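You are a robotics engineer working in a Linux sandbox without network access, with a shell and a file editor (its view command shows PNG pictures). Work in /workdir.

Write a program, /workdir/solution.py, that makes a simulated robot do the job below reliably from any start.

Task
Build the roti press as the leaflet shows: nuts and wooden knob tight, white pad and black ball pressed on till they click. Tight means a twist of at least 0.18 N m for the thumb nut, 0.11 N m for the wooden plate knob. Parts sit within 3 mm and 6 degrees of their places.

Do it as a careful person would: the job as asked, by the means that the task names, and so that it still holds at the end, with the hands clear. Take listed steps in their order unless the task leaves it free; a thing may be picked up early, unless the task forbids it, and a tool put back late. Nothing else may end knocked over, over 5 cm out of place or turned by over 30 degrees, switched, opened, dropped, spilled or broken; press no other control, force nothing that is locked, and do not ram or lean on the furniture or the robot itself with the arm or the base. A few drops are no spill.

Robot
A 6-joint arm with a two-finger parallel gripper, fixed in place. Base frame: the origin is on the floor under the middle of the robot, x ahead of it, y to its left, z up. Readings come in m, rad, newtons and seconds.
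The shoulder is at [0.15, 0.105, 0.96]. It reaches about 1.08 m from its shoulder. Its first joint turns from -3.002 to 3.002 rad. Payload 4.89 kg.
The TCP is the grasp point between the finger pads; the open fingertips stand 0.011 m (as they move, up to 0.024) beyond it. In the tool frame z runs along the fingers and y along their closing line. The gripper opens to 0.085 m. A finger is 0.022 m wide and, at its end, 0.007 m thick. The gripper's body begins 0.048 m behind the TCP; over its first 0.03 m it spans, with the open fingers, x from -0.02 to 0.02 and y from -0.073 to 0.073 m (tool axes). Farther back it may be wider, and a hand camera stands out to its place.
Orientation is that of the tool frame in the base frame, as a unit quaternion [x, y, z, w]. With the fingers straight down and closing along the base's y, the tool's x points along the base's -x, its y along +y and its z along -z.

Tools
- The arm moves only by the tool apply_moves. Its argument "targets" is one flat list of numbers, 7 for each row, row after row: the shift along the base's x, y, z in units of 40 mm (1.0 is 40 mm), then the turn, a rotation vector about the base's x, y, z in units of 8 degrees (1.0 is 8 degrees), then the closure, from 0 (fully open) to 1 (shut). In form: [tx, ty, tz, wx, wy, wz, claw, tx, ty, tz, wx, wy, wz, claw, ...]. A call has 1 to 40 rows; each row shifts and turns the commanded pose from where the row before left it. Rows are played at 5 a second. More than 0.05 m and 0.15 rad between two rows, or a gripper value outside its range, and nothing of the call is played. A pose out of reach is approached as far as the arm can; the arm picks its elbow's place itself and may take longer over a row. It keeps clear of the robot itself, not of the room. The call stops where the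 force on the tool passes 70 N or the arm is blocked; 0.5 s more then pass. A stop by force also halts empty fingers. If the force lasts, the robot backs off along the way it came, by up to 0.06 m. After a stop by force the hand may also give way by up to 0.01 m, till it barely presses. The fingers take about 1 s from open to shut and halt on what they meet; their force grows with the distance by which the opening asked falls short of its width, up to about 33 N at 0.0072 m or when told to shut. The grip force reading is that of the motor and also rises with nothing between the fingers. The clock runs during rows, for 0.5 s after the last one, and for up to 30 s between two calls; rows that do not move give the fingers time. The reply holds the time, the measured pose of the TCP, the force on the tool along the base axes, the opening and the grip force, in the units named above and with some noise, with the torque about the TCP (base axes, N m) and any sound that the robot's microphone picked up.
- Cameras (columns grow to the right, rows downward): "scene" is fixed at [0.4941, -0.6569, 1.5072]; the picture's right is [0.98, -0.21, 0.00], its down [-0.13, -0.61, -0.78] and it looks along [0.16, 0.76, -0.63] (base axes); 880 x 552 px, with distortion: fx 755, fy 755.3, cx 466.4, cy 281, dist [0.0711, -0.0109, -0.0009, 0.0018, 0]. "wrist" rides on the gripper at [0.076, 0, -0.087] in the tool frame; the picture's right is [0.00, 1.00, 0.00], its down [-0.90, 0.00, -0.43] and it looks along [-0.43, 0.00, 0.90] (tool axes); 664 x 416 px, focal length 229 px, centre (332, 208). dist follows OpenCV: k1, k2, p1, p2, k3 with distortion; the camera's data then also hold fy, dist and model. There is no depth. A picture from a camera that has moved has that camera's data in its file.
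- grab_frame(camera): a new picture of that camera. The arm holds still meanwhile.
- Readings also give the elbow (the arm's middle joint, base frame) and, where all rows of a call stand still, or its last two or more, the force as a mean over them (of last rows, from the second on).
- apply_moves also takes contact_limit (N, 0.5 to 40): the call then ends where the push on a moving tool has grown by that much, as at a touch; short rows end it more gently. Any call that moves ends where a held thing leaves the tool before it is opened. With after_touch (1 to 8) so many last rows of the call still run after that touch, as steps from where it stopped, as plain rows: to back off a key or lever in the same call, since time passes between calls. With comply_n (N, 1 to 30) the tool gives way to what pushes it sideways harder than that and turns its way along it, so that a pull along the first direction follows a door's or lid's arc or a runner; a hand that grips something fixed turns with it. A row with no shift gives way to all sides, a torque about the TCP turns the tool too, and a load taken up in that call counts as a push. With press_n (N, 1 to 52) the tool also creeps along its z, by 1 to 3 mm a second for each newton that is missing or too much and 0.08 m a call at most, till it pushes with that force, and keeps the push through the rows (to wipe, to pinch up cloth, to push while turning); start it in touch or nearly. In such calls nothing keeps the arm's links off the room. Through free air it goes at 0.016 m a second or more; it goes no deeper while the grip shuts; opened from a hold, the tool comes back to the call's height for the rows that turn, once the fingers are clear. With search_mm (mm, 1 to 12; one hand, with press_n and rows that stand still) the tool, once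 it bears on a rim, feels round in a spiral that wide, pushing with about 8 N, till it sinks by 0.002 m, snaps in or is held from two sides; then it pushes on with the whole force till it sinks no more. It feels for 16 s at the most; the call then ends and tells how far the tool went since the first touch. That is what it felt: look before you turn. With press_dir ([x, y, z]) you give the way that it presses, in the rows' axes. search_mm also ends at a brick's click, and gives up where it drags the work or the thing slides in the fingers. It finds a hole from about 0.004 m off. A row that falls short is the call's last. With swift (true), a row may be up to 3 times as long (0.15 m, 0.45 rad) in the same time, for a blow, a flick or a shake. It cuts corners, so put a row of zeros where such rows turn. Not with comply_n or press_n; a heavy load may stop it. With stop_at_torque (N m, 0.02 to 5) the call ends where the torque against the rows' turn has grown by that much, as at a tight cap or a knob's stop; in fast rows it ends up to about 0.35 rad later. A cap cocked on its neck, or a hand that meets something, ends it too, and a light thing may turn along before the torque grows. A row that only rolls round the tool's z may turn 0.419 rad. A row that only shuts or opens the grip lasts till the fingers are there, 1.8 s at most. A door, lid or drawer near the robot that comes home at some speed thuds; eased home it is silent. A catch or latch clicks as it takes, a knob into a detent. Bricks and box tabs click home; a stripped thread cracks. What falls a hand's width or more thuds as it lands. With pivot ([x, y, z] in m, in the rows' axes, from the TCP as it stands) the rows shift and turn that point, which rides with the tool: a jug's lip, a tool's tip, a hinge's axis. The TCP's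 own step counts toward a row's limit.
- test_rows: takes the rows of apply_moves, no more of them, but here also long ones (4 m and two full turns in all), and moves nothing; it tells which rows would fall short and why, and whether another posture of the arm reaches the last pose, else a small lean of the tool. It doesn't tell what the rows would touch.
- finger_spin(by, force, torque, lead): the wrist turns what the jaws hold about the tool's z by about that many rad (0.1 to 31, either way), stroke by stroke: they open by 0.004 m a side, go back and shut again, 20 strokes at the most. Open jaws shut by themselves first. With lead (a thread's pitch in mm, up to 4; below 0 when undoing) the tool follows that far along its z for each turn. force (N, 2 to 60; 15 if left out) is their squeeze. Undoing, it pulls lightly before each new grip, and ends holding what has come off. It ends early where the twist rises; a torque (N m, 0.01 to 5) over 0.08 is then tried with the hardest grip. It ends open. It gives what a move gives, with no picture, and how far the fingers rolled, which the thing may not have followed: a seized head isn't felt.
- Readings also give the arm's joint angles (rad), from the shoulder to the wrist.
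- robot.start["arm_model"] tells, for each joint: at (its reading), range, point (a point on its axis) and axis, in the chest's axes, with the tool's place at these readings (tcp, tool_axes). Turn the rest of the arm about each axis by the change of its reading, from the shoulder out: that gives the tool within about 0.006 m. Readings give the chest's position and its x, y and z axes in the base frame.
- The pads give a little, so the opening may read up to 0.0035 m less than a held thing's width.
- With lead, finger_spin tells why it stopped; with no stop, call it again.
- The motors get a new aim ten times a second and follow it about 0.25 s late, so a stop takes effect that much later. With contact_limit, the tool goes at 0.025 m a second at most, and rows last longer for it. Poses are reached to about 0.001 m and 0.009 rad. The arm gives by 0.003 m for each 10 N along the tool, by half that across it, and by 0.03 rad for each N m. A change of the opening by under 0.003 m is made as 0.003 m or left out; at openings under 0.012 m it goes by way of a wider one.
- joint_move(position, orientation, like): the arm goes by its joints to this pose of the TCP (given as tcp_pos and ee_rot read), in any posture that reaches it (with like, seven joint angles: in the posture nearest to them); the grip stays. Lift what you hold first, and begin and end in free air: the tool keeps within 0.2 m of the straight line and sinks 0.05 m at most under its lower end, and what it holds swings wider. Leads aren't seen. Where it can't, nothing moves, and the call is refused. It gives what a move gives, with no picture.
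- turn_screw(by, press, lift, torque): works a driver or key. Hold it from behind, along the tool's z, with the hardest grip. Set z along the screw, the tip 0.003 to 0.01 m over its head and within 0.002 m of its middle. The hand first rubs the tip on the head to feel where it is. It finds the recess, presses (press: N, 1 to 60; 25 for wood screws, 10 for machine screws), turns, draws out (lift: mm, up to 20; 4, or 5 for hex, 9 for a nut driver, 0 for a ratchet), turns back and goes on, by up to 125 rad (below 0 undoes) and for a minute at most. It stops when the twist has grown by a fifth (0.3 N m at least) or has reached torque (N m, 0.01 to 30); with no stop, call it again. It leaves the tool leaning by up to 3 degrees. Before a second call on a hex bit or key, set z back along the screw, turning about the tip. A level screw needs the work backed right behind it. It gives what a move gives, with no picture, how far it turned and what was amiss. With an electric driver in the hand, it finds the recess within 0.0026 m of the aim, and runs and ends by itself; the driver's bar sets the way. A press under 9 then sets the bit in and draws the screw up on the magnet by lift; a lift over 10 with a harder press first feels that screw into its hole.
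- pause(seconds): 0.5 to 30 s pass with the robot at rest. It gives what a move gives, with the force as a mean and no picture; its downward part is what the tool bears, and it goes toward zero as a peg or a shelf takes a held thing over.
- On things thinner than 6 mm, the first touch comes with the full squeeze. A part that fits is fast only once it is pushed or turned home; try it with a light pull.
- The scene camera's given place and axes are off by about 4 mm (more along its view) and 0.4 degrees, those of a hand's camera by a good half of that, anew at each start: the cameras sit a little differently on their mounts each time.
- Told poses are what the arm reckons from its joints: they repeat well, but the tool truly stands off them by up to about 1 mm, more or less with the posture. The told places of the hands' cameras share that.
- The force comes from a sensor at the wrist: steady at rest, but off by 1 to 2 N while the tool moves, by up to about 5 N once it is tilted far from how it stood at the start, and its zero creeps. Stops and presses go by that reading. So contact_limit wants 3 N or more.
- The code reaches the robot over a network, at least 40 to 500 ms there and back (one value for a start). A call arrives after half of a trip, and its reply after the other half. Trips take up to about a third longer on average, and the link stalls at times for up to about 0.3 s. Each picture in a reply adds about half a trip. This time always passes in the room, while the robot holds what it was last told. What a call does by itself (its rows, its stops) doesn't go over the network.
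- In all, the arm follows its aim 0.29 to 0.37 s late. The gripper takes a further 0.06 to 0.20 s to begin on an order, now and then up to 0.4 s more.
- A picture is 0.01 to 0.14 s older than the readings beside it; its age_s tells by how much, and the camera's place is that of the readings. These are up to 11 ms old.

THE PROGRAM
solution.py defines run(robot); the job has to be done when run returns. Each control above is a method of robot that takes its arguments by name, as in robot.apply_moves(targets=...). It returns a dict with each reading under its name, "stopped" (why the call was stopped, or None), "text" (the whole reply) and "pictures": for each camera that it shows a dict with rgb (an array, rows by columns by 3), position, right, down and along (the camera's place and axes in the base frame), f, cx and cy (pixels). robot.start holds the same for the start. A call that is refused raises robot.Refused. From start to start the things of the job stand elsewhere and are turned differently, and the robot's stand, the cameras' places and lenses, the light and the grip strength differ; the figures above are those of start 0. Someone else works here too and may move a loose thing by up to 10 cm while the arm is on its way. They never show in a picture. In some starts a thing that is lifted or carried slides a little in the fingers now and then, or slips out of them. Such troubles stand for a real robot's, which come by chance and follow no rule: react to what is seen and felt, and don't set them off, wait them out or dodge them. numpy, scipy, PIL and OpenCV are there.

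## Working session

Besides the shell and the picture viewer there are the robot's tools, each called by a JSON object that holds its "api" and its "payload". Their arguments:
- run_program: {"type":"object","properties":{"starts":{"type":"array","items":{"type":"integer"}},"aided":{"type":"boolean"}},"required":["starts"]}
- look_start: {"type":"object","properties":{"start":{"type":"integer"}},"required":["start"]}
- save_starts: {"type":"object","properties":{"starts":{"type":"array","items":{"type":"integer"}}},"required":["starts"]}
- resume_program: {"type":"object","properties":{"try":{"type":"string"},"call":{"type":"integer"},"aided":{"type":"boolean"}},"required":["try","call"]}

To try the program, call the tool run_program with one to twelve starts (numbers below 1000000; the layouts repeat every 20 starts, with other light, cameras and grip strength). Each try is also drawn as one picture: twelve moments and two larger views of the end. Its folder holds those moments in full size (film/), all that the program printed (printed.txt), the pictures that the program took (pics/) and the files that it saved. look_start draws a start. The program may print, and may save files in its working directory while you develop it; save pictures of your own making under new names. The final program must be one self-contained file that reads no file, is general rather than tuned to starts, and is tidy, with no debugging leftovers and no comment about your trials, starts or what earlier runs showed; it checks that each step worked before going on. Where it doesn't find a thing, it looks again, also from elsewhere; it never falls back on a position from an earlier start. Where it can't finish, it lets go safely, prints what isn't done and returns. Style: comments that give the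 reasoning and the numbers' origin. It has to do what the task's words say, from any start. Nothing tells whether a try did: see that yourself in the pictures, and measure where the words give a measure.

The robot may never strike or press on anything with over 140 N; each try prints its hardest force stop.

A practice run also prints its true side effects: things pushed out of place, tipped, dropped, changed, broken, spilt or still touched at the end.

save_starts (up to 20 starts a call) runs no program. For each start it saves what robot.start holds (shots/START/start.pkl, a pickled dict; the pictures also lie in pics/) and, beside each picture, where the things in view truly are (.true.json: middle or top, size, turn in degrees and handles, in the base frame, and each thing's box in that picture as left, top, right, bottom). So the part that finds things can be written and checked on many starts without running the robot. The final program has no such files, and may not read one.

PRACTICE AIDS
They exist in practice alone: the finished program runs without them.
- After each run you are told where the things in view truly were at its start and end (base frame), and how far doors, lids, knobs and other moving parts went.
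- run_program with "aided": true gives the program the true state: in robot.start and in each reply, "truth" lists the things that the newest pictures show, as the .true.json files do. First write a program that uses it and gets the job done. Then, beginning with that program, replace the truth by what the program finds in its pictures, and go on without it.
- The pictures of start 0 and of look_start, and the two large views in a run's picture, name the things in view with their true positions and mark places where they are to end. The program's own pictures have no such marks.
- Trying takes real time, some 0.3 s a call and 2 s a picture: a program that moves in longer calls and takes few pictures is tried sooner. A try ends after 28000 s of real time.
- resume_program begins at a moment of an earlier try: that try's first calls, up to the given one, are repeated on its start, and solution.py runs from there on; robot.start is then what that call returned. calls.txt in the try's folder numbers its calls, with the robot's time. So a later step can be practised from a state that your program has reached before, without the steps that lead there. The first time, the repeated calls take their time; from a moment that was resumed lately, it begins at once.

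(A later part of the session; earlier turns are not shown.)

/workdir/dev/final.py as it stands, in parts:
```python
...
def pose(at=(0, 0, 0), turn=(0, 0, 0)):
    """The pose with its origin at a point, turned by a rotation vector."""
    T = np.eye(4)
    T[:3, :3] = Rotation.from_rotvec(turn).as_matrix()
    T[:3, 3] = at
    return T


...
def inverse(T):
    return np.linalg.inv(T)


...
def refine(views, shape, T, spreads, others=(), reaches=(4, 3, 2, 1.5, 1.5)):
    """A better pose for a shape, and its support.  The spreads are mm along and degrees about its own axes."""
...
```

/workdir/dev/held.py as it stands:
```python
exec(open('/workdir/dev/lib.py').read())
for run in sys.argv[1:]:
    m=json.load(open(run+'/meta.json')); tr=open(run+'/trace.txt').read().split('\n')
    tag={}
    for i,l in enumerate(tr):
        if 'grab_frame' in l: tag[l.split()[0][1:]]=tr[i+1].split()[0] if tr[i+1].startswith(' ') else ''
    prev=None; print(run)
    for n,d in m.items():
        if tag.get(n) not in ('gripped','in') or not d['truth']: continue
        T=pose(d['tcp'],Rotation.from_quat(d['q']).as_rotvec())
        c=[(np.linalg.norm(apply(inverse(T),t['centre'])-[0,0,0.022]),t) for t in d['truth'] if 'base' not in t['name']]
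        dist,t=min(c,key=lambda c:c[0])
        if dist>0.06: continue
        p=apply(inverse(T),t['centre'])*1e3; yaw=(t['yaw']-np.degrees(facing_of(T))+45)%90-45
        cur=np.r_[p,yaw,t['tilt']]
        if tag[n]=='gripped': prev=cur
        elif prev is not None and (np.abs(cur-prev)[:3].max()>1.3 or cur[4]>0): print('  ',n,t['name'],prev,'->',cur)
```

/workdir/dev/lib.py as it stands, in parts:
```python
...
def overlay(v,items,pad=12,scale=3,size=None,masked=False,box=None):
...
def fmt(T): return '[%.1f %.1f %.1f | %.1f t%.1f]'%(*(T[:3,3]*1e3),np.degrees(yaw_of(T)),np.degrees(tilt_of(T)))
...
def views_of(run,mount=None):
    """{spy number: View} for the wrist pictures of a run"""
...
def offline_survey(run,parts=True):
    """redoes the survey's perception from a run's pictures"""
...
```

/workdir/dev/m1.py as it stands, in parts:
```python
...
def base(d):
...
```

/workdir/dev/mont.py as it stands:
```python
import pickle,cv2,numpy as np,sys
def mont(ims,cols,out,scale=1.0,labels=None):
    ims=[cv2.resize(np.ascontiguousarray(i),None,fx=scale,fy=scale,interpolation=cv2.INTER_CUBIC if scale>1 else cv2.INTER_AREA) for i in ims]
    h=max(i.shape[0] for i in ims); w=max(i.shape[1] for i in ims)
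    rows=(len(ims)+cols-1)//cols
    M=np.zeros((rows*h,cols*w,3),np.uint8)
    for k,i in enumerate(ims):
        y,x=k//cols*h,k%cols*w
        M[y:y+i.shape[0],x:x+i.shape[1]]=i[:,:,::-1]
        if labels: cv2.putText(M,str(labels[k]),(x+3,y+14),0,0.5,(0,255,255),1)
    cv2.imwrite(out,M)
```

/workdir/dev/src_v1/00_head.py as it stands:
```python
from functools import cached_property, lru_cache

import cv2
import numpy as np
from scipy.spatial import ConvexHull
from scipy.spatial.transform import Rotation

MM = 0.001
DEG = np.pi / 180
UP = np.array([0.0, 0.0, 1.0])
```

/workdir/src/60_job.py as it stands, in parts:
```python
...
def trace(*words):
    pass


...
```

View /workdir/v/m.png

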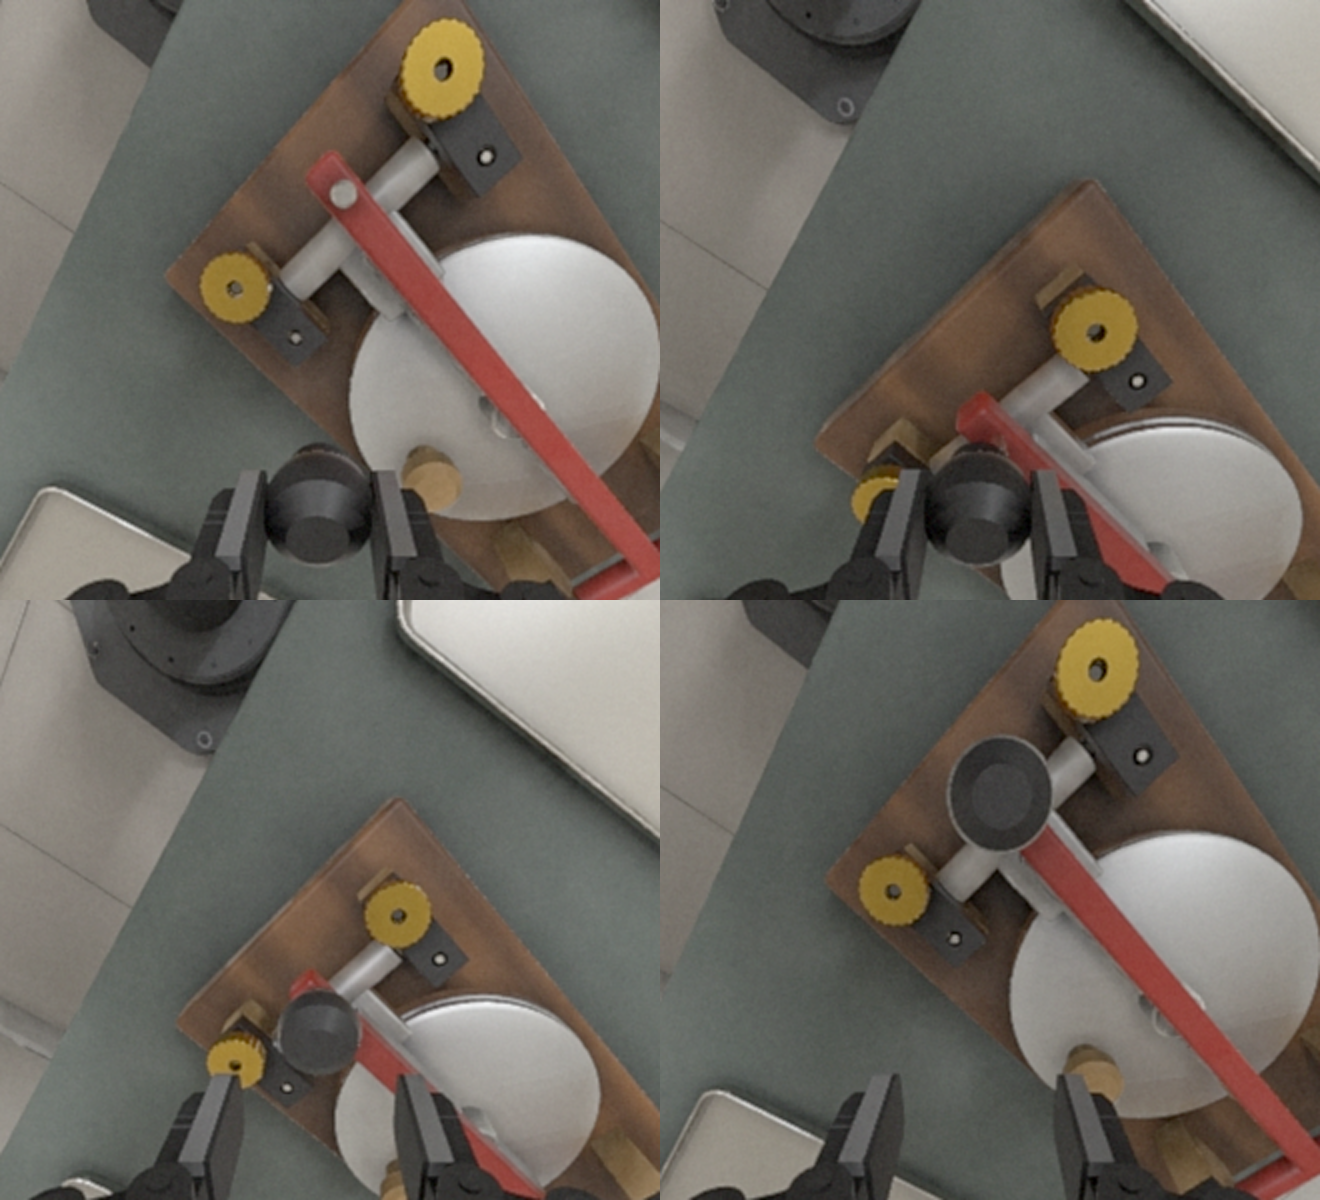

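```bash
cd /workdir && grep -v '^#' runs/015_start12/trace.txt | awk '/step 16 /{c=1} c' | sed -n '19,28p' | cut -c1-150; grep -v '^#' runs/015_start12/trace.txt | awk '/step 11 /{c=1} c' | head -10; grep -m1 'mount' runs/015_start12/trace.txt; cat > dev/t_x.py <<'E'
exec(open('/workdir/dev/lib.py').read())
run='runs/015_start12'
b,views,M=offline_survey(run,False)
V=views_of(run,M); tr=open(run+'/trace.txt').read().split('\n')
def pics(step,tag):
    out=[]; on=False
    for i,l in enumerate(tr):
        if '=== step' in l: on=l.split()[2]==str(step)
        if on and 'grab_frame' in l and tr[i+1].strip().startswith(tag): out.append(int(l.split()[0][1:]))
    return out
v=V[pics(16,'in hand')[0]]
L=b.base.T@pose((0,0,0.073))
T,q=refine([v],LEVER.shape,L,(1.5,2,0,0,0,.7),reaches=(3,2,1.5)); print(fmt(inverse(b.base.T)@T),q)
v2=V[pics(11,'gripped')[0]]; v3=V[pics(11,'in hand')[0]]
P=[p for p in tr if 'both' in p][-1]
g=lambda v,box,s:cv2.resize((255*(v.rgb[box[1]:box[3],box[0]:box[2]]/255)**0.7).astype(np.uint8),None,fx=s,fy=s,interpolation=cv2.INTER_CUBIC)
mont([overlay(v,[(LEVER.shape,L)],box=(300,60,420,180),scale=5),g(v,(300,60,420,180),5),g(v2,(250,0,410,160),3.75),g(v3,(250,0,410,160),3.75)],2,'/workdir/v/m.png',1)
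E
python3 dev/t_x.py
```

```text
    search [-3.07  5.73 -1.1 ]
    on top [0.74 0.06 0.2 ]
    placed [-4.17  4.48  0.  ] -0.00 0.65
    placed [0.72 0.67 0.  ] -0.00 0.36
    TROUBLE the black ball is not on its seat
    === step 16 black ball
    base again [514.9 192.9 740.4 | 33.9 t0.0] 0.60
    stock missing ['black ball']
    base again [513.8 192.8 740.4 | 34.8 t0.0] 0.84
    stock missing ['black ball']
    === step 11 lever
    overhead lever [336.5 359.8 745.3 | 49.4 t0.0] 0.87 [ 0.44 -0.09  0.  ]
    both [337.1 360.6 743.5 | 49.4 t0.0] 0.82 over floor -0.89 cost 0.01
    gripped [-0.56  0.53  0.  ] 0.81 hold [20.    0.32 27.29] seen [-0.  -0.   0.1] 0.81
    load 2.50
    in hand [-0.01  0.06  4.33] 0.88 was 0.81
    carrier [1.9 1.4 0.0 | -0.0 t0.0] 1.00
    touch [-0.42  0.02 -2.32]
    placed [-0.25 -0.43  0.  ] 0.11 0.81
    === step 12 cap
    base [514.2 191.8 740.4 | 35.0 t0.0] 0.89 mount [ 2.32 -2.44 -3.57]
[-0.1 1.8 73.0 | -0.1 t0.0] 0.8134980633634993
```

View /workdir/v/m.png

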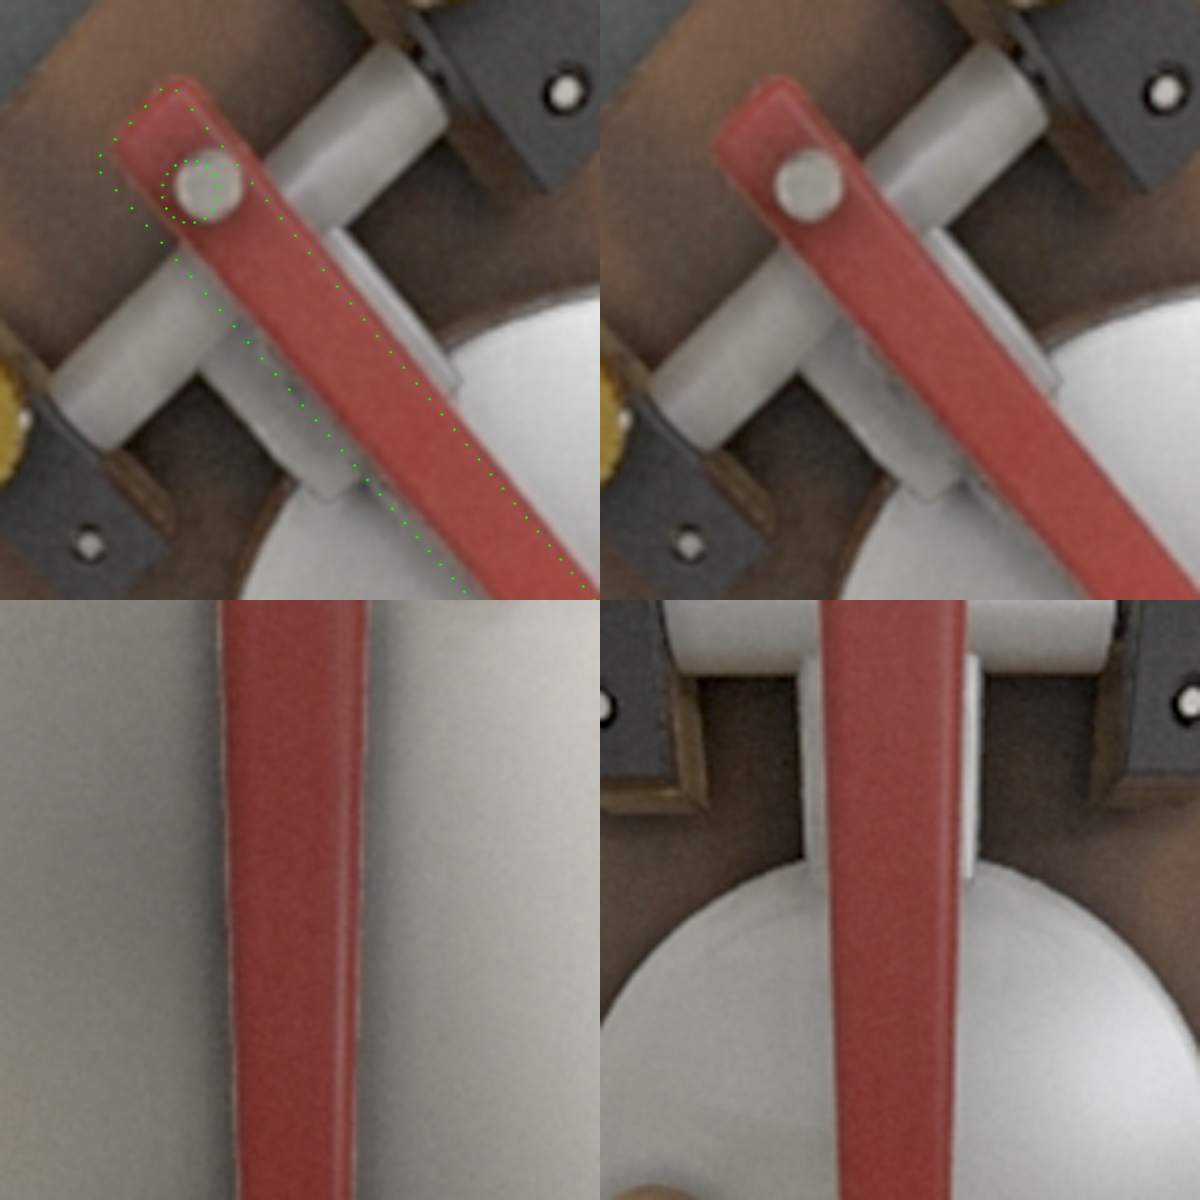

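```bash
cd /workdir && python3 dev/held.py runs/014* runs/015* | grep -v 'lever.*0\.  *\]$' | cut -c1-130; for r in runs/014* runs/015*; do echo $r $(grep -E '^    (touch|search)' $r/trace.txt | sed 's/^ *\([a-z]\)[a-z]* \[\(.*\)\].*/\1 \2/' | awk '{printf "%s%.1f ", ($1=="s"?"S":""), $4}'); done
```

```text
runs/014_start10
   39 low bearing block [-1.36  0.13 20.8  -0.25  0.  ] -> [-1.39 -1.19 20.7   0.09  0.  ]
   162 thumb nut [ -1.58  -0.68  20.49 -14.62   0.  ] -> [ -1.08  -0.15  20.71 -15.25   1.  ]
   213 upper press plate [ -1.58  -0.68  20.49 -14.62   0.  ] -> [-21.86 -50.75  40.43  -0.83   0.  ]
   258 pressure pad [-2.1  -0.6  20.29  0.13  0.  ] -> [-1.21 -0.18 19.71  0.37  1.  ]
   294 tall bearing block [-1.56 -0.31 28.5   0.55  0.  ] -> [-1.11 -0.69 29.71 -0.02  1.  ]
   321 press lever [-27.58  -0.21  12.1    0.26   0.  ] -> [-29.23  -0.36  11.41  -0.36   1.  ]
   378 thumb nut [ -0.94  -0.75  20.49 -30.29   0.  ] -> [  0.22  -0.69  21.2  -30.09   1.  ]
   424 thumb nut [ -1.57   0.06  23.   -27.97   0.  ] -> [ -0.97  -0.42  24.2  -28.05   1.  ]
runs/014_start14
   39 low bearing block [ 0.69  0.69 18.1  -0.31  0.  ] -> [ 0.62  0.45 18.7  -0.03  1.  ]
   70 upper press plate [ 9.27 -0.49 21.71  0.01  0.  ] -> [ 8.43 -0.16 27.88  0.45  2.  ]
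   106 bearing cap [ 0.6   0.14 16.2   0.35  0.  ] -> [-0.07  0.79 16.6  -0.26  1.  ]
   139 thumb nut [ -0.32   0.65  20.8  -29.94   0.  ] -> [ -0.03   0.26  21.2  -30.05   1.  ]
   310 tall bearing block [-0.82 -0.02 30.   -0.57  0.  ] -> [-0.19  0.21 30.4   0.3   1.  ]
   333 press lever [30.04  0.3  13.99 -0.1   0.  ] -> [29.7   0.21 13.42 -0.08  1.  ]
runs/014_start15
   100 bearing cap [-0.75  0.31 17.3  -0.31  0.  ] -> [-0.99  0.02 17.81  0.27  1.  ]
   224 upper press plate [  0.09   0.3   21.   -29.83   0.  ] -> [-43.17 -32.79  40.95  29.67   0.  ]
   354 press lever [28.87  0.2  13.7  -0.7   0.  ] -> [28.89  0.04 22.16 -0.13  1.  ]
runs/014_start17
   39 low bearing block [ 0.4   0.59 18.2   0.23  0.  ] -> [ 0.19  0.43 19.1  -0.41  1.  ]
   54 low bearing block [ 0.26 -0.09 20.6   0.05  0.  ] -> [ 0.02 -0.71 21.6   0.13  1.  ]
   69 upper press plate [ 8.85 -0.08 21.67 -0.45  0.  ] -> [ 8.69  0.49 20.86  0.01  1.  ]
   87 bearing cap [ 0.01 -0.25 17.7   0.24  0.  ] -> [-0.32  0.15 17.3   0.46  1.  ]
   121 thumb nut [  0.84   0.05  22.1  -32.07   1.  ] -> [  0.75   0.65  22.6  -32.02   1.  ]
   169 thumb nut [ -0.27   0.69  21.8  -31.83   0.  ] -> [ -0.47  -0.18  22.3  -32.17   1.  ]
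   171 thumb nut [ -0.27   0.69  21.8  -31.83   0.  ] -> [ -0.46  -0.22  22.3  -32.17   1.  ]
   336 press lever [29.3   0.59 14.22 -0.45  0.  ] -> [29.66  0.15 14.09  0.24  1.  ]
runs/014_start3
   100 bearing cap [-0.79  0.7  18.1  -0.16  0.  ] -> [-0.52  0.53 18.   -0.44  1.  ]
   115 thumb nut [  0.46   0.75  21.4  -30.3    0.  ] -> [ -0.13   0.35  21.9  -30.36   1.  ]
   248 pressure pad [ 0.01  0.64 22.2  44.89  0.  ] -> [  0.2    0.18  21.3  -44.72   1.  ]
   269 tall bearing block [-0.21  0.6  30.1   0.31  0.  ] -> [ 0.14 -0.08 30.5  -0.21  1.  ]
   297 tall bearing block [ 0.69  0.59 28.9   0.    0.  ] -> [ 0.94  0.4  30.    0.28  1.  ]
   312 press lever [29.15 -0.04 13.4  -0.17  0.  ] -> [29.51 -0.27 13.91 -0.36  1.  ]
   336 press lever [29.15 -0.04 13.4  -0.17  0.  ] -> [30.02 -0.36 14.06  0.28  1.  ]
runs/014_start7
   54 low bearing block [ 0.84 -0.06 21.6   0.05  0.  ] -> [ 1.15  0.02 21.8  -0.21  1.  ]
   98 bearing cap [ 0.57  0.48 18.4   0.33  0.  ] -> [ 0.49  0.07 19.2   0.57  1.  ]
   131 thumb nut [ -0.04  -0.26  23.1  -14.98   1.  ] -> [  0.89   0.13  23.89 -14.95   1.  ]
   303 tall bearing block [ 0.31  0.19 30.3   0.01  0.  ] -> [ 1.34 -0.3  31.1   0.06  1.  ]
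runs/015_start11
   132 thumb nut [  0.42   0.46  21.5  -29.71   0.  ] -> [  0.07   0.27  22.   -29.47   1.  ]
   181 thumb nut [  0.15   0.17  21.8  -30.05   0.  ] -> [  0.02   1.51  25.29 -29.93   0.  ]
   314 tall bearing block [ 0.67 -0.07 30.8   0.51  0.  ] -> [ 0.64  0.38 31.1   0.1   1.  ]
   353 press lever [28.86  0.32 15.01  0.21  0.  ] -> [28.84 -0.29 14.97  0.2   1.  ]
runs/015_start12
   132 thumb nut [ -0.1   -0.3   21.5  -44.77   1.  ] -> [  0.48  -0.49  21.9  -44.8    1.  ]
   179 thumb nut [ -0.7    0.36  21.5  -15.09   0.  ] -> [ -0.46   0.01  22.1  -14.62   2.  ]
   230 upper press plate [ -0.7    0.36  21.5  -15.09   0.  ] -> [43.15 31.91 43.16 29.73  0.  ]
   272 pressure pad [ 0.34  0.02 21.6   1.18  0.  ] -> [ 0.39 -0.24 22.1   0.96  1.  ]
   389 thumb nut [ -0.1   -0.05  22.4  -29.3    0.  ] -> [ -0.08  -0.35  22.2  -29.62   1.  ]
runs/015_start23
   55 low bearing block [-0.27 -0.06 21.3  -0.11  0.  ] -> [-0.16  0.39 22.    0.15  1.  ]
   70 upper press plate [ 8.19  0.58 21.5   0.36  0.  ] -> [ 8.93 -0.11 22.08 -0.21  1.  ]
   102 bearing cap [ 0.09  0.07 18.2  -0.05  0.  ] -> [ 0.47 -0.25 17.7  -0.59  1.  ]
   124 thumb nut [ -0.35  -0.63  21.9  -30.29   0.  ] -> [ -0.28   0.27  22.1  -29.83   1.  ]
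   127 thumb nut [ -0.35  -0.63  21.9  -30.29   0.  ] -> [ -0.72  -0.56  22.8  -29.83   1.  ]
   129 thumb nut [ -0.35  -0.63  21.9  -30.29   0.  ] -> [ -0.61  -0.64  22.79 -29.83   1.  ]
   178 thumb nut [ -0.01   0.19  22.8  -29.94   0.  ] -> [  0.02  -0.46  23.5  -29.83   1.  ]
   180 thumb nut [ -0.01   0.19  22.8  -29.94   0.  ] -> [  0.02  -0.46  23.4  -29.83   1.  ]
   265 pressure pad [ -0.08   0.    20.5  -45.     0.  ] -> [ 0.67 -0.54 20.8  44.81  1.  ]
   317 tall bearing block [-0.25  0.4  30.6  -0.59  0.  ] -> [ 0.22  0.36 30.8   0.2   1.  ]
runs/015_start27
   39 low bearing block [-0.18 -0.21 21.8  -0.1   0.  ] -> [-0.18  0.17 22.8  -0.1   1.  ]
   77 upper press plate [ 9.66 -0.44 20.96 -0.03  0.  ] -> [ 9.48  0.11 21.07  0.53  1.  ]
   127 thumb nut [ -1.2    0.21  21.01 -15.34   0.  ] -> [ -0.47  -0.01  22.1  -14.69   1.  ]
   292 tall bearing block [ 0.23 -0.26 29.9  -0.23  0.  ] -> [ 0.33 -0.26 29.9  -0.43  1.  ]
   307 tall bearing block [-0.61  0.53 30.3   0.26  0.  ] -> [ 0.28  0.46 30.2   0.09  1.  ]
runs/015_start34
   87 bearing cap [ 0.52  0.75 18.2   0.03  0.  ] -> [-0.42  0.46 17.7  -0.03  1.  ]
   120 thumb nut [  0.22   0.51  21.3  -30.07   1.  ] -> [ -0.36   0.04  22.   -30.16   1.  ]
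   283 tall bearing block [ 0.17 -0.5  29.2   0.18  0.  ] -> [ 0.8  -0.12 29.4  -0.29  1.  ]
   298 tall bearing block [-1.33  0.26 29.9  -0.41  0.  ] -> [-0.76  0.   30.4   0.45  1.  ]
runs/015_start35
   37 low bearing block [ 0.92 -0.71 21.2   0.31  0.  ] -> [ 1.32 -0.13 25.4  -0.24  0.  ]
   55 low bearing block [ 1.08  0.9  21.4   0.03  0.  ] -> [ 1.1  -0.82 22.2  -0.41  0.  ]
   73 upper press plate [10.22  0.26 20.03 -0.44  0.  ] -> [ 9.61 -0.28 20.05  0.04  1.  ]
   89 bearing cap [ 0.25  0.47 17.5   0.1   0.  ] -> [ 0.58 -1.1  18.4   0.01  0.  ]
   121 thumb nut [  0.76  -0.17  21.6  -14.98   0.  ] -> [  0.02  -0.09  22.5  -14.77   1.  ]
   257 pressure pad [ 0.8  -0.7  20.2   0.18  0.  ] -> [ 1.38  0.07 20.39  0.09  1.  ]
   278 tall bearing block [ 1.09 -0.95 29.49 -0.06  0.  ] -> [ 0.98 -0.08 36.01 -0.41  1.  ]
   305 tall bearing block [-1.15 -0.85 29.7   0.28  0.  ] -> [-0.3   0.48 37.1  -0.24  0.  ]
   337 press lever [30.7   0.08 13.49 -0.44  0.  ] -> [28.69  0.15 17.98  0.23  1.  ]
runs/014_start10 -0.1 -0.7 -1.2 -0.2 -0.8 5.1 9.1 S5.5 7.7 S6.5 -0.1 0.2 0.3 -0.8 -0.4 -0.1 0.1 5.6 5.2 7.2 S-0.5
runs/014_start14 -1.0 -0.4 6.3 -0.8 -0.6 -0.1 5.3 5.5 6.0 0.6 0.1 -0.1 -0.6
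runs/014_start15 -0.2 -0.3 -2.0 0.2 0.0 5.5 5.6 7.5 0.7 0.1 -0.1 -0.6
runs/014_start17 0.2 -0.0 -1.7 1.9 22.1 S6.4 S0.3 6.7 10.1 S10.3 S6.3 6.8 0.8 0.5 -0.2 0.2 -1.9
runs/014_start3 -0.6 -0.5 -1.3 -0.8 0.4 6.1 5.5 5.7 0.3 -0.0 0.3 -0.9 -0.7
runs/014_start7 -0.4 -0.2 -1.4 0.9 0.6 8.7 S7.7 6.1 6.1 0.3 -0.2 -0.1 -5.4
runs/015_start11 0.4 -0.4 -0.7 -1.1 0.8 0.1 5.6 9.5 S9.3 5.9 0.6 71.6 S56.9 S-0.0 0.1 -2.8
runs/015_start12 -0.1 0.1 -0.5 -1.6 0.0 -0.1 6.0 9.3 S5.2 8.8 S7.1 1.7 -0.6 0.4 -2.3 0.3 -0.2 8.9 S6.4 6.0 8.8 S7.5 S7.9 S-1.1
runs/015_start23 -0.4 0.2 -0.9 -0.9 22.4 S3.7 S0.1 9.7 S9.9 S5.8 10.5 S10.4 S6.3 5.8 0.7 -0.2 -0.4 0.0 -3.3
runs/015_start27 0.4 0.4 -1.3 0.4 0.1 9.0 S6.6 5.3 6.4 0.6 0.7 0.2 -0.5
runs/015_start34 -0.7 -0.2 -1.8 0.5 0.0 5.7 5.3 5.8 0.7 -0.3 0.3 -3.7
runs/015_start35 0.6 0.2 -1.6 0.1 -0.1 6.9 9.4 S6.2 6.8 7.4 S0.6 -0.4 0.1 -0.0 -8.1
```

```bash
cd /workdir && wc -l src/*.py && cat src/00_head.py src/10_geom.py src/20_models.py
```

```text
   11 src/00_head.py
  191 src/10_geom.py
  166 src/20_models.py
  209 src/30_view.py
  248 src/40_bench.py
  144 src/50_arm.py
  226 src/55_plan.py
  503 src/60_job.py
 1698 total
from functools import cached_property, lru_cache
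from itertools import product

import cv2
import numpy as np
from scipy.spatial import ConvexHull
from scipy.spatial.transform import Rotation

MM = 0.001
DEG = np.pi / 180
UP = np.array([0.0, 0.0, 1.0])


# ---------------------------------------------------------------- poses and shapes
# A pose is a 4 x 4 matrix that takes a thing's own axes to the robot's base frame.

def pose(at=(0, 0, 0), turn=(0, 0, 0)):
    """The pose with its origin at a point, turned by a rotation vector."""
    T = np.eye(4)
    T[:3, :3] = Rotation.from_rotvec(turn).as_matrix()
    T[:3, 3] = at
    return T


def flat(at, yaw=0.0):
    return pose(at, (0, 0, yaw))


def shifted(T, by):
    T = T.copy()
    T[:3, 3] += by
    return T


def raised(T, by):
    return shifted(T, by * UP)


def turned(T, turn):
    """The pose turned about its own origin by a rotation vector in base axes."""
    return shifted(pose(turn=turn) @ shifted(T, -T[:3, 3]), T[:3, 3])


def inverse(T):
    return np.linalg.inv(T)


def apply(T, points):
    return np.asarray(points, float) @ T[:3, :3].T + T[:3, 3]


def yaw_of(T):
    return np.arctan2(T[1, 0], T[0, 0])


def tilt_of(T):
    return np.arccos(np.clip(T[2, 2], -1, 1))


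def turn_between(A, B):
    """The rotation vector, in base axes, that turns pose A into pose B."""
    return Rotation.from_matrix(B[:3, :3] @ A[:3, :3].T).as_rotvec()


def wrap(angle, period=2 * np.pi):
    return (angle + period / 2) % period - period / 2


def unit(v):
    return v / np.maximum(np.linalg.norm(v, axis=-1, keepdims=True), 1e-12)


def heading(yaw):
    return np.array([np.cos(yaw), np.sin(yaw), 0.0])


def apart(a, b):
    """The level distance between points."""
    return np.linalg.norm((np.asarray(a) - b)[..., :2], axis=-1)


def grid(half, step):
    """Level shifts that fill a square."""
    span = np.arange(-round(half / step), round(half / step) + 1) * step
    return np.stack(np.meshgrid(span, span, [0.0]), -1)[:, :, 0]


class Shape:
    """Convex solids, and points along the lines on them that can show as edges in a picture.

    The builders take millimetres.  Each edge point keeps its direction and the normals of the two
    faces that meet there: a crease shows if either faces the camera, a smooth seam only where it
    is the outline.
    """

    def __init__(self, spacing=2.0):
        self.spacing = spacing
        self.edge_rows = np.zeros((0, 13))
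        self.planes, self.corners = [], []
        self.points = np.zeros((0, 3))   # along all seams, seen or not: for telling what touches

    def line(self, a, b, n1=UP, n2=UP, crease=True):
        a, b = np.array(a, float), np.array(b, float)
        count = max(1, round(np.linalg.norm(b - a) / self.spacing))
        along = a + (b - a) * ((np.arange(count) + 0.5) / count)[:, None]
        rest = np.tile(np.r_[unit(b - a), n1, n2, crease], (count, 1))
        self.edge_rows = np.vstack([self.edge_rows, np.c_[along * MM, rest]])
        return self

    def loop(self, points, normal=UP):
        for a, b in zip(points, np.roll(points, -1, 0)):
            self.line(a, b, normal, normal)
        return self

    def hole(self, x, y, z, radius, normal=UP):
        return self.loop(circle(radius, z, 16) + [x, y, 0], normal)

    def loft(self, rings, lines=True):
        """A convex solid through rings of equally many corners."""
        rings = np.array(rings, float)
        corners = rings.reshape(-1, 3) * MM
        self.corners.append(corners)
        bounds = np.c_[np.vstack([np.eye(3), -np.eye(3)]), np.r_[-corners.max(0), corners.min(0)]]
        self.planes.append(np.unique(np.vstack([ConvexHull(corners).equations, bounds]).round(6), axis=0))
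        following = np.roll(rings, -1, 1)
        for a, b in ((rings, following), (rings[:-1], rings[1:])):
            shares = np.linspace(0, 1, int(np.linalg.norm(b - a, axis=-1).max() / 6) + 2)
            along = (a + (b - a) * shares[:, None, None, None]).reshape(-1, 3)
            self.points = np.unique(np.vstack([self.points, along * MM]).round(4), axis=0)
        if not lines:
            return self
        middle = rings.mean((0, 1))

        def outward(normal, on):
            return unit(normal) * np.sign(np.sum(normal * (on - middle), -1, keepdims=True))

        sides = outward(np.cross(following[:-1] - rings[1:], following[1:] - rings[:-1]), rings[1:])
        ends = [outward(np.cross(r - r.mean(0), f - r.mean(0)).sum(0), r[0]) + 0 * r
                for r, f in ((rings[0], following[0]), (rings[-1], following[-1]))]
        faces = np.concatenate([ends[:1], sides, ends[1:]])
        for k, m in np.ndindex(rings.shape[:2]):
            seams = [(following[k, m], faces[k, m], faces[k + 1, m])]
            if k + 1 < len(rings):
                seams.append((rings[k + 1, m], sides[k, m - 1], sides[k, m]))
            for end, n1, n2 in seams:
                # Faces that meet at over 40 degrees differ enough in shade to show their seam.
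                self.line(rings[k, m], end, n1, n2, n1 @ n2 < np.cos(40 * DEG))
        return self

    def box(self, x0, x1, y0, y1, z0, z1, lines=True):
        return self.loft([oblong(x0, x1, y0, y1, z) for z in (z0, z1)], lines)

    def lathe(self, profile, x=0, y=0, sides=32, lines=True):
        """A round solid about an upright axis; the profile is (radius, height) pairs."""
        return self.loft([circle(r, z, sides) + [x, y, 0] for r, z in profile], lines)

    def roller(self, x, z, radius, y0, y1):
        """A cylinder that lies along y."""
        return self.loft([circle(radius, y, 24)[:, [0, 2, 1]] + [x, 0, z] for y in (y0, y1)])

    @cached_property
    def middle(self):
        return (self.points.min(0) + self.points.max(0)) / 2

    @cached_property
    def size(self):
        return np.ptp(self.points, axis=0)

    def hides(self, eye, points):
        """Which points lie behind the solids as seen from the eye (all in the shape's own axes)."""
        hidden = np.zeros(len(points), bool)
        for planes in self.planes:
            # The solid is shrunk by 0.15 mm, so that it does not hide its own edges.
            start = planes[:, :3] @ eye + planes[:, 3] + 0.15 * MM
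            rate = (points - eye) @ planes[:, :3].T
            cut = -start / np.where(np.abs(rate) < 1e-12, 1e-12, rate)
            enters = np.where(rate < 0, cut, 0).max(1)
            hidden |= enters < np.where(rate >= 0, cut, 1).min(1).clip(max=1)
        return hidden

    def distance(self, points):
        """How far points (in the shape's own axes) are from the solids, at least; below 0 inside."""
        return np.min([(points @ p[:, :3].T + p[:, 3]).max(-1) for p in self.planes], 0)

    def edges(self, eye):
        """The edge points that show from the eye, and their directions."""
        rows = self.edge_rows
        towards = eye - rows[:, :3]
        front1 = np.sum(towards * rows[:, 6:9], 1) > 0
        front2 = np.sum(towards * rows[:, 9:12], 1) > 0
        rows = rows[(front1 != front2) | (front1 & (rows[:, 12] > 0))]
        rows = rows[~self.hides(eye, rows[:, :3])]
        return rows[:, :3], rows[:, 3:6]


def circle(radius, z, sides):
    angles = np.arange(sides) * 2 * np.pi / sides
    return np.c_[radius * np.cos(angles), radius * np.sin(angles), np.full(sides, float(z))]


def oblong(x0, x1, y0, y1, z):
    return np.array([(x0, y0, z), (x1, y0, z), (x1, y1, z), (x0, y1, z)], float)


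# ---------------------------------------------------------------- the kit and the hand
# Sizes are in mm, measured in close pictures of the parts.  Each part's origin is the middle of
# its underside as it stands in the finished press; x runs along the press, towards the long studs.

BOARD_TOP = 32      # the blocks stand on it
DISC_TOP = 45       # the lower press plate
AXLE_X = 110        # middle of each pair of blocks, from the middle of the base
BLOCK_Y = 50
HOLE_X = 16         # stud (outer) and plain pin (inner), from the middle of a block
LOW_H, TALL_H, CAP_H = 21, 49, 13
PLATE_H, PAD_H, LEVER_H = 7, 21, 15
STICKS_OUT = 10     # how far each stud or peg stands out of the face that its part sits on
KNOB_Y, BALL_X = -50.5, -122.5
TRAY_FLOOR, TRAY_RIM = 4, 13.5


def base_shape():
    """Edges are rounded and tips are domed, so they show about 2 mm under the faces they bound."""
    shape = Shape(3)
    shape.box(-155, 155, -85, 85, 0, BOARD_TOP, lines=False).loop(oblong(-155, 155, -84.8, 84.8, 29.5))
    shape.lathe([(75, 30), (75, 44)], lines=False).loop(circle(75, 42.9, 96))
    for end, block in ((-1, LOW_H), (1, TALL_H)):
        top = BOARD_TOP + block + CAP_H + STICKS_OUT - 2
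        for y in (-BLOCK_Y, BLOCK_Y):
            # The shanks mirror the wood; only the threaded heads and the pins' tips stand out.
            shape.lathe([(3, top - 10), (3, top)], end * (AXLE_X + HOLE_X), y, 16)
            shape.lathe([(2.8, 30), (2.8, top - 10)], end * (AXLE_X + HOLE_X), y, 8, lines=False)
            shape.lathe([(2.8, 30), (2.8, top - 12), (1.7, top - 9)], end * (AXLE_X - HOLE_X), y, 8, lines=False)
            shape.hole(end * (AXLE_X - HOLE_X), y, top - 8.9, 1.7)
    return shape


def block_shape(height):
    shape = Shape().box(-25.9, 25.9, -9.9, 9.9, 0, height)
    for x in (-1, 1):
        shape.hole(x * HOLE_X, 0, height, 3.3).line((x * 5.3, -10, height), (x * 5.3, 10, height))
    return shape


def cap_shape():
    shape = Shape().box(-25.7, 25.7, -9.7, 9.7, 0, CAP_H)
    for x in (-1, 1):
        shape.hole(x * HOLE_X, 0, CAP_H, 3.4)
    return shape


def plate_shape():
    shape = Shape(3).lathe([(75, 0), (75, PLATE_H)], sides=64)
    shape.box(18.5, 61, -6, 6, 7, 27).box(-99.5, -18.5, -6, 6, 7, 27).box(-106, -68.6, -15.4, 15.4, 2, 12.4)
    shape.roller(-AXLE_X, 8.5, 7.9, -37.5, 37.5).roller(-AXLE_X, 8.5, 4.9, -59.5, 59.5)
    return shape.lathe([(3, 7), (3, 16)], sides=16).lathe([(2.3, 7), (2.3, 16)], 0, KNOB_Y, 16)


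def lever_shape():
    shape = Shape(3).box(-134, 103, -7, 7, 0, LEVER_H)
    shape.roller(AXLE_X, 8, 7.8, -37.5, 37.5).roller(AXLE_X, 8, 4.9, -59.5, 59.5)
    return shape.lathe([(3.7, 15), (3.7, 24)], BALL_X, 0, 16)


def nut_shape():
    return Shape().lathe([(7, 0), (7, 6)], lines=False).lathe([(12.9, 6), (12.9, 15)]).hole(0, 0, 15, 2.85)


def knob_shape():
    return Shape().lathe([(8, 0), (8, 15.5)]).lathe([(14, 15.5), (14, 26.5), (10, 31)])


def pad_shape():
    return Shape().lathe([(12, 0), (12, PAD_H - 0.5)])


def ball_shape():
    return Shape().lathe([(9, 0), (9, 9)]).lathe([(11, 9), (15, 16), (15, 28), (8, 34.5)])


def tray_shape(x=165.5, y=130):
    """A rolled rim round the floor.  The corners are round, so the rim's two lines stop short of them."""
    shape = Shape(6)
    for s in (1, -1):
        shape.box(s * x, s * (x - 9), -y, y, 0, TRAY_RIM, lines=False)
        shape.box(-x, x, s * y, s * (y - 9), 0, TRAY_RIM, lines=False)
        for inset in (0, 6):
            shape.line((s * (x - inset), 15 - y, TRAY_RIM), (s * (x - inset), y - 15, TRAY_RIM))
            shape.line((15 - x, s * (y - inset), TRAY_RIM), (x - 15, s * (y - inset), TRAY_RIM))
    return shape


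def leaflet_shape():
    """An A3 sheet that leans back by 30 degrees, with the room behind it that its stand takes."""
    shape = Shape(12).loft([oblong(0, 200, -210, 210, 0), oblong(148, 152, -210, 210, 257)], lines=False)
    return shape.loop(np.array([(0, -210, 1), (0, 210, 1), (148, 210, 257), (148, -210, 257)]))


class Kind:
    """A kind of part.

    'tint' is its colour and how far that may stray, as logarithms of brightness, red over green and
    blue over green, less those of the base's steel disc.  'period' is the turn after which it looks
    the same, 0 for a round one.  A grip is (point between the pads, own axis along which the
    fingers close, width, how far the fingertips go beyond the point); the best comes first.
    """

    def __init__(self, name, count, shape, tint, period, grips, weight=1.0):
        self.name, self.count, self.shape, self.tint, self.period = name, count, shape, np.array(tint), period
        self.weight = weight
        self.grips = [(np.array(at) * MM, axis, width * MM, beyond * MM) for at, axis, width, beyond in grips]


WOOD = (-0.65, 0.21, -0.35), (0.85, 0.11, 0.2)
BLACK = (-1.45, 0.015, 0.0), (0.7, 0.085, 0.16)
BRASS = (-0.65, 0.24, -0.85), (0.9, 0.18, 0.42)
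RED = (-0.65, 0.8, -0.05), (1.0, 0.5, 0.3)
WHITE = (0.0, 0.0, 0.0), (0.7, 0.1, 0.13)

LOW = Kind("low block", 2, block_shape(LOW_H), WOOD, np.pi, [((0, 0, 13), 1, 20, 6), ((0, 0, 13), 0, 52, 5)])
TALL = Kind("tall block", 2, block_shape(TALL_H), WOOD, np.pi, [((0, 0, 38), 1, 20, 8), ((0, 0, 38), 0, 52, 8)])
CAP = Kind("cap", 4, cap_shape(), BLACK, np.pi, [((0, 0, 7.5), 0, 52, 4.5), ((0, 0, 7.5), 1, 20, 4.5)])
PLATE = Kind("upper plate", 1, plate_shape(), WHITE, 2 * np.pi, [((-30, 0, 19), 1, 14, 8)], weight=6.0)
LEVER = Kind("lever", 1, lever_shape(), RED, 2 * np.pi, [((20, 0, 8), 1, 14, 5)], weight=2.6)
NUT = Kind("thumb nut", 4, nut_shape(), BRASS, 0, [((0, 0, 10.5), 1, 26, 5.5)])
KNOB = Kind("wooden knob", 1, knob_shape(), WOOD, 0, [((0, 0, 21), 1, 28, 6)])
PAD = Kind("white pad", 1, pad_shape(), WHITE, 0, [((0, 0, 13), 1, 24, 5)])
BALL = Kind("black ball", 1, ball_shape(), BLACK, 0, [((0, 0, 22), 1, 32, 7.5)])
KINDS = (PLATE, LEVER, LOW, TALL, CAP, NUT, KNOB, PAD, BALL)

BASE_SHAPE, LEAFLET_SHAPE, TRAY_SHAPE = base_shape(), leaflet_shape(), tray_shape()
NEAR_SEAT = Shape().lathe([(45, 0), (45, 50)], sides=12, lines=False)
DISC_SHAPE = Shape(3).loop(circle(75, 0, 96))

# The hand camera in tool axes, as the robot's description gives it.
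CAMERA_ON_TOOL = pose((0.07575, 0, -0.087), Rotation.from_euler("YZ", (-25.57, 90), degrees=True).as_rotvec())


def finger_reach(opening):
    """How far the fingertips stand beyond the TCP: they swing on 57.5 mm links, 11 mm when open."""
    return np.sqrt(0.0575 ** 2 - (opening / 2 - 0.0055) ** 2) - 0.033


@lru_cache(None)
def fingers_in_view(opening_mm):
    """The fingers and their links, drawn amply, for masking them in the hand camera's pictures."""
    half, tip = opening_mm / 2, finger_reach(opening_mm * MM) / MM
    shape = Shape()
    for s in (1, -1):
        shape.loft([oblong(-11, 11, s * half, s * (half + 7), tip),
                    oblong(-11, 11, s * half, s * (half + 19), tip - 38)], lines=False)
        shape.loft([oblong(-20, 20, s * (half - 1), s * (half + 40), tip - 38),
                    oblong(-20, 20, 0, s * 75, -70)], lines=False)
    return shape


@lru_cache(None)
def hand_shape(opening_mm):
    """The whole hand, for keeping clear: fingers, links, body, camera, and the box opposite the camera."""
    half, tip = opening_mm / 2, finger_reach(opening_mm * MM) / MM
    shape = Shape()
    for s in (1, -1):
        for rings in ([(9, 7, tip), (11, 7, tip - 3), (11, 7, tip - 8)], [(11, 14, tip - 8), (11, 17, tip - 37)]):
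            shape.loft([oblong(-x, x, s * half, s * (half + thick), z) for x, thick, z in rings], lines=False)
        shape.loft([oblong(-20, 20, s * half, s * (half + 30), tip - 37), oblong(-20, 20, 0, s * 73, -50),
                    oblong(-20, 20, 0, s * 73, -95)], lines=False)
    shape.lathe([(41, -150), (41, -85)], sides=12, lines=False).box(-63, -37, -22, 22, -148, -88, lines=False)
    return shape.loft([oblong(37, 106, -19, 19, -125), oblong(58, 106, -19, 19, -92),
                       oblong(72, 93, -19, 19, -76)], lines=False)
```

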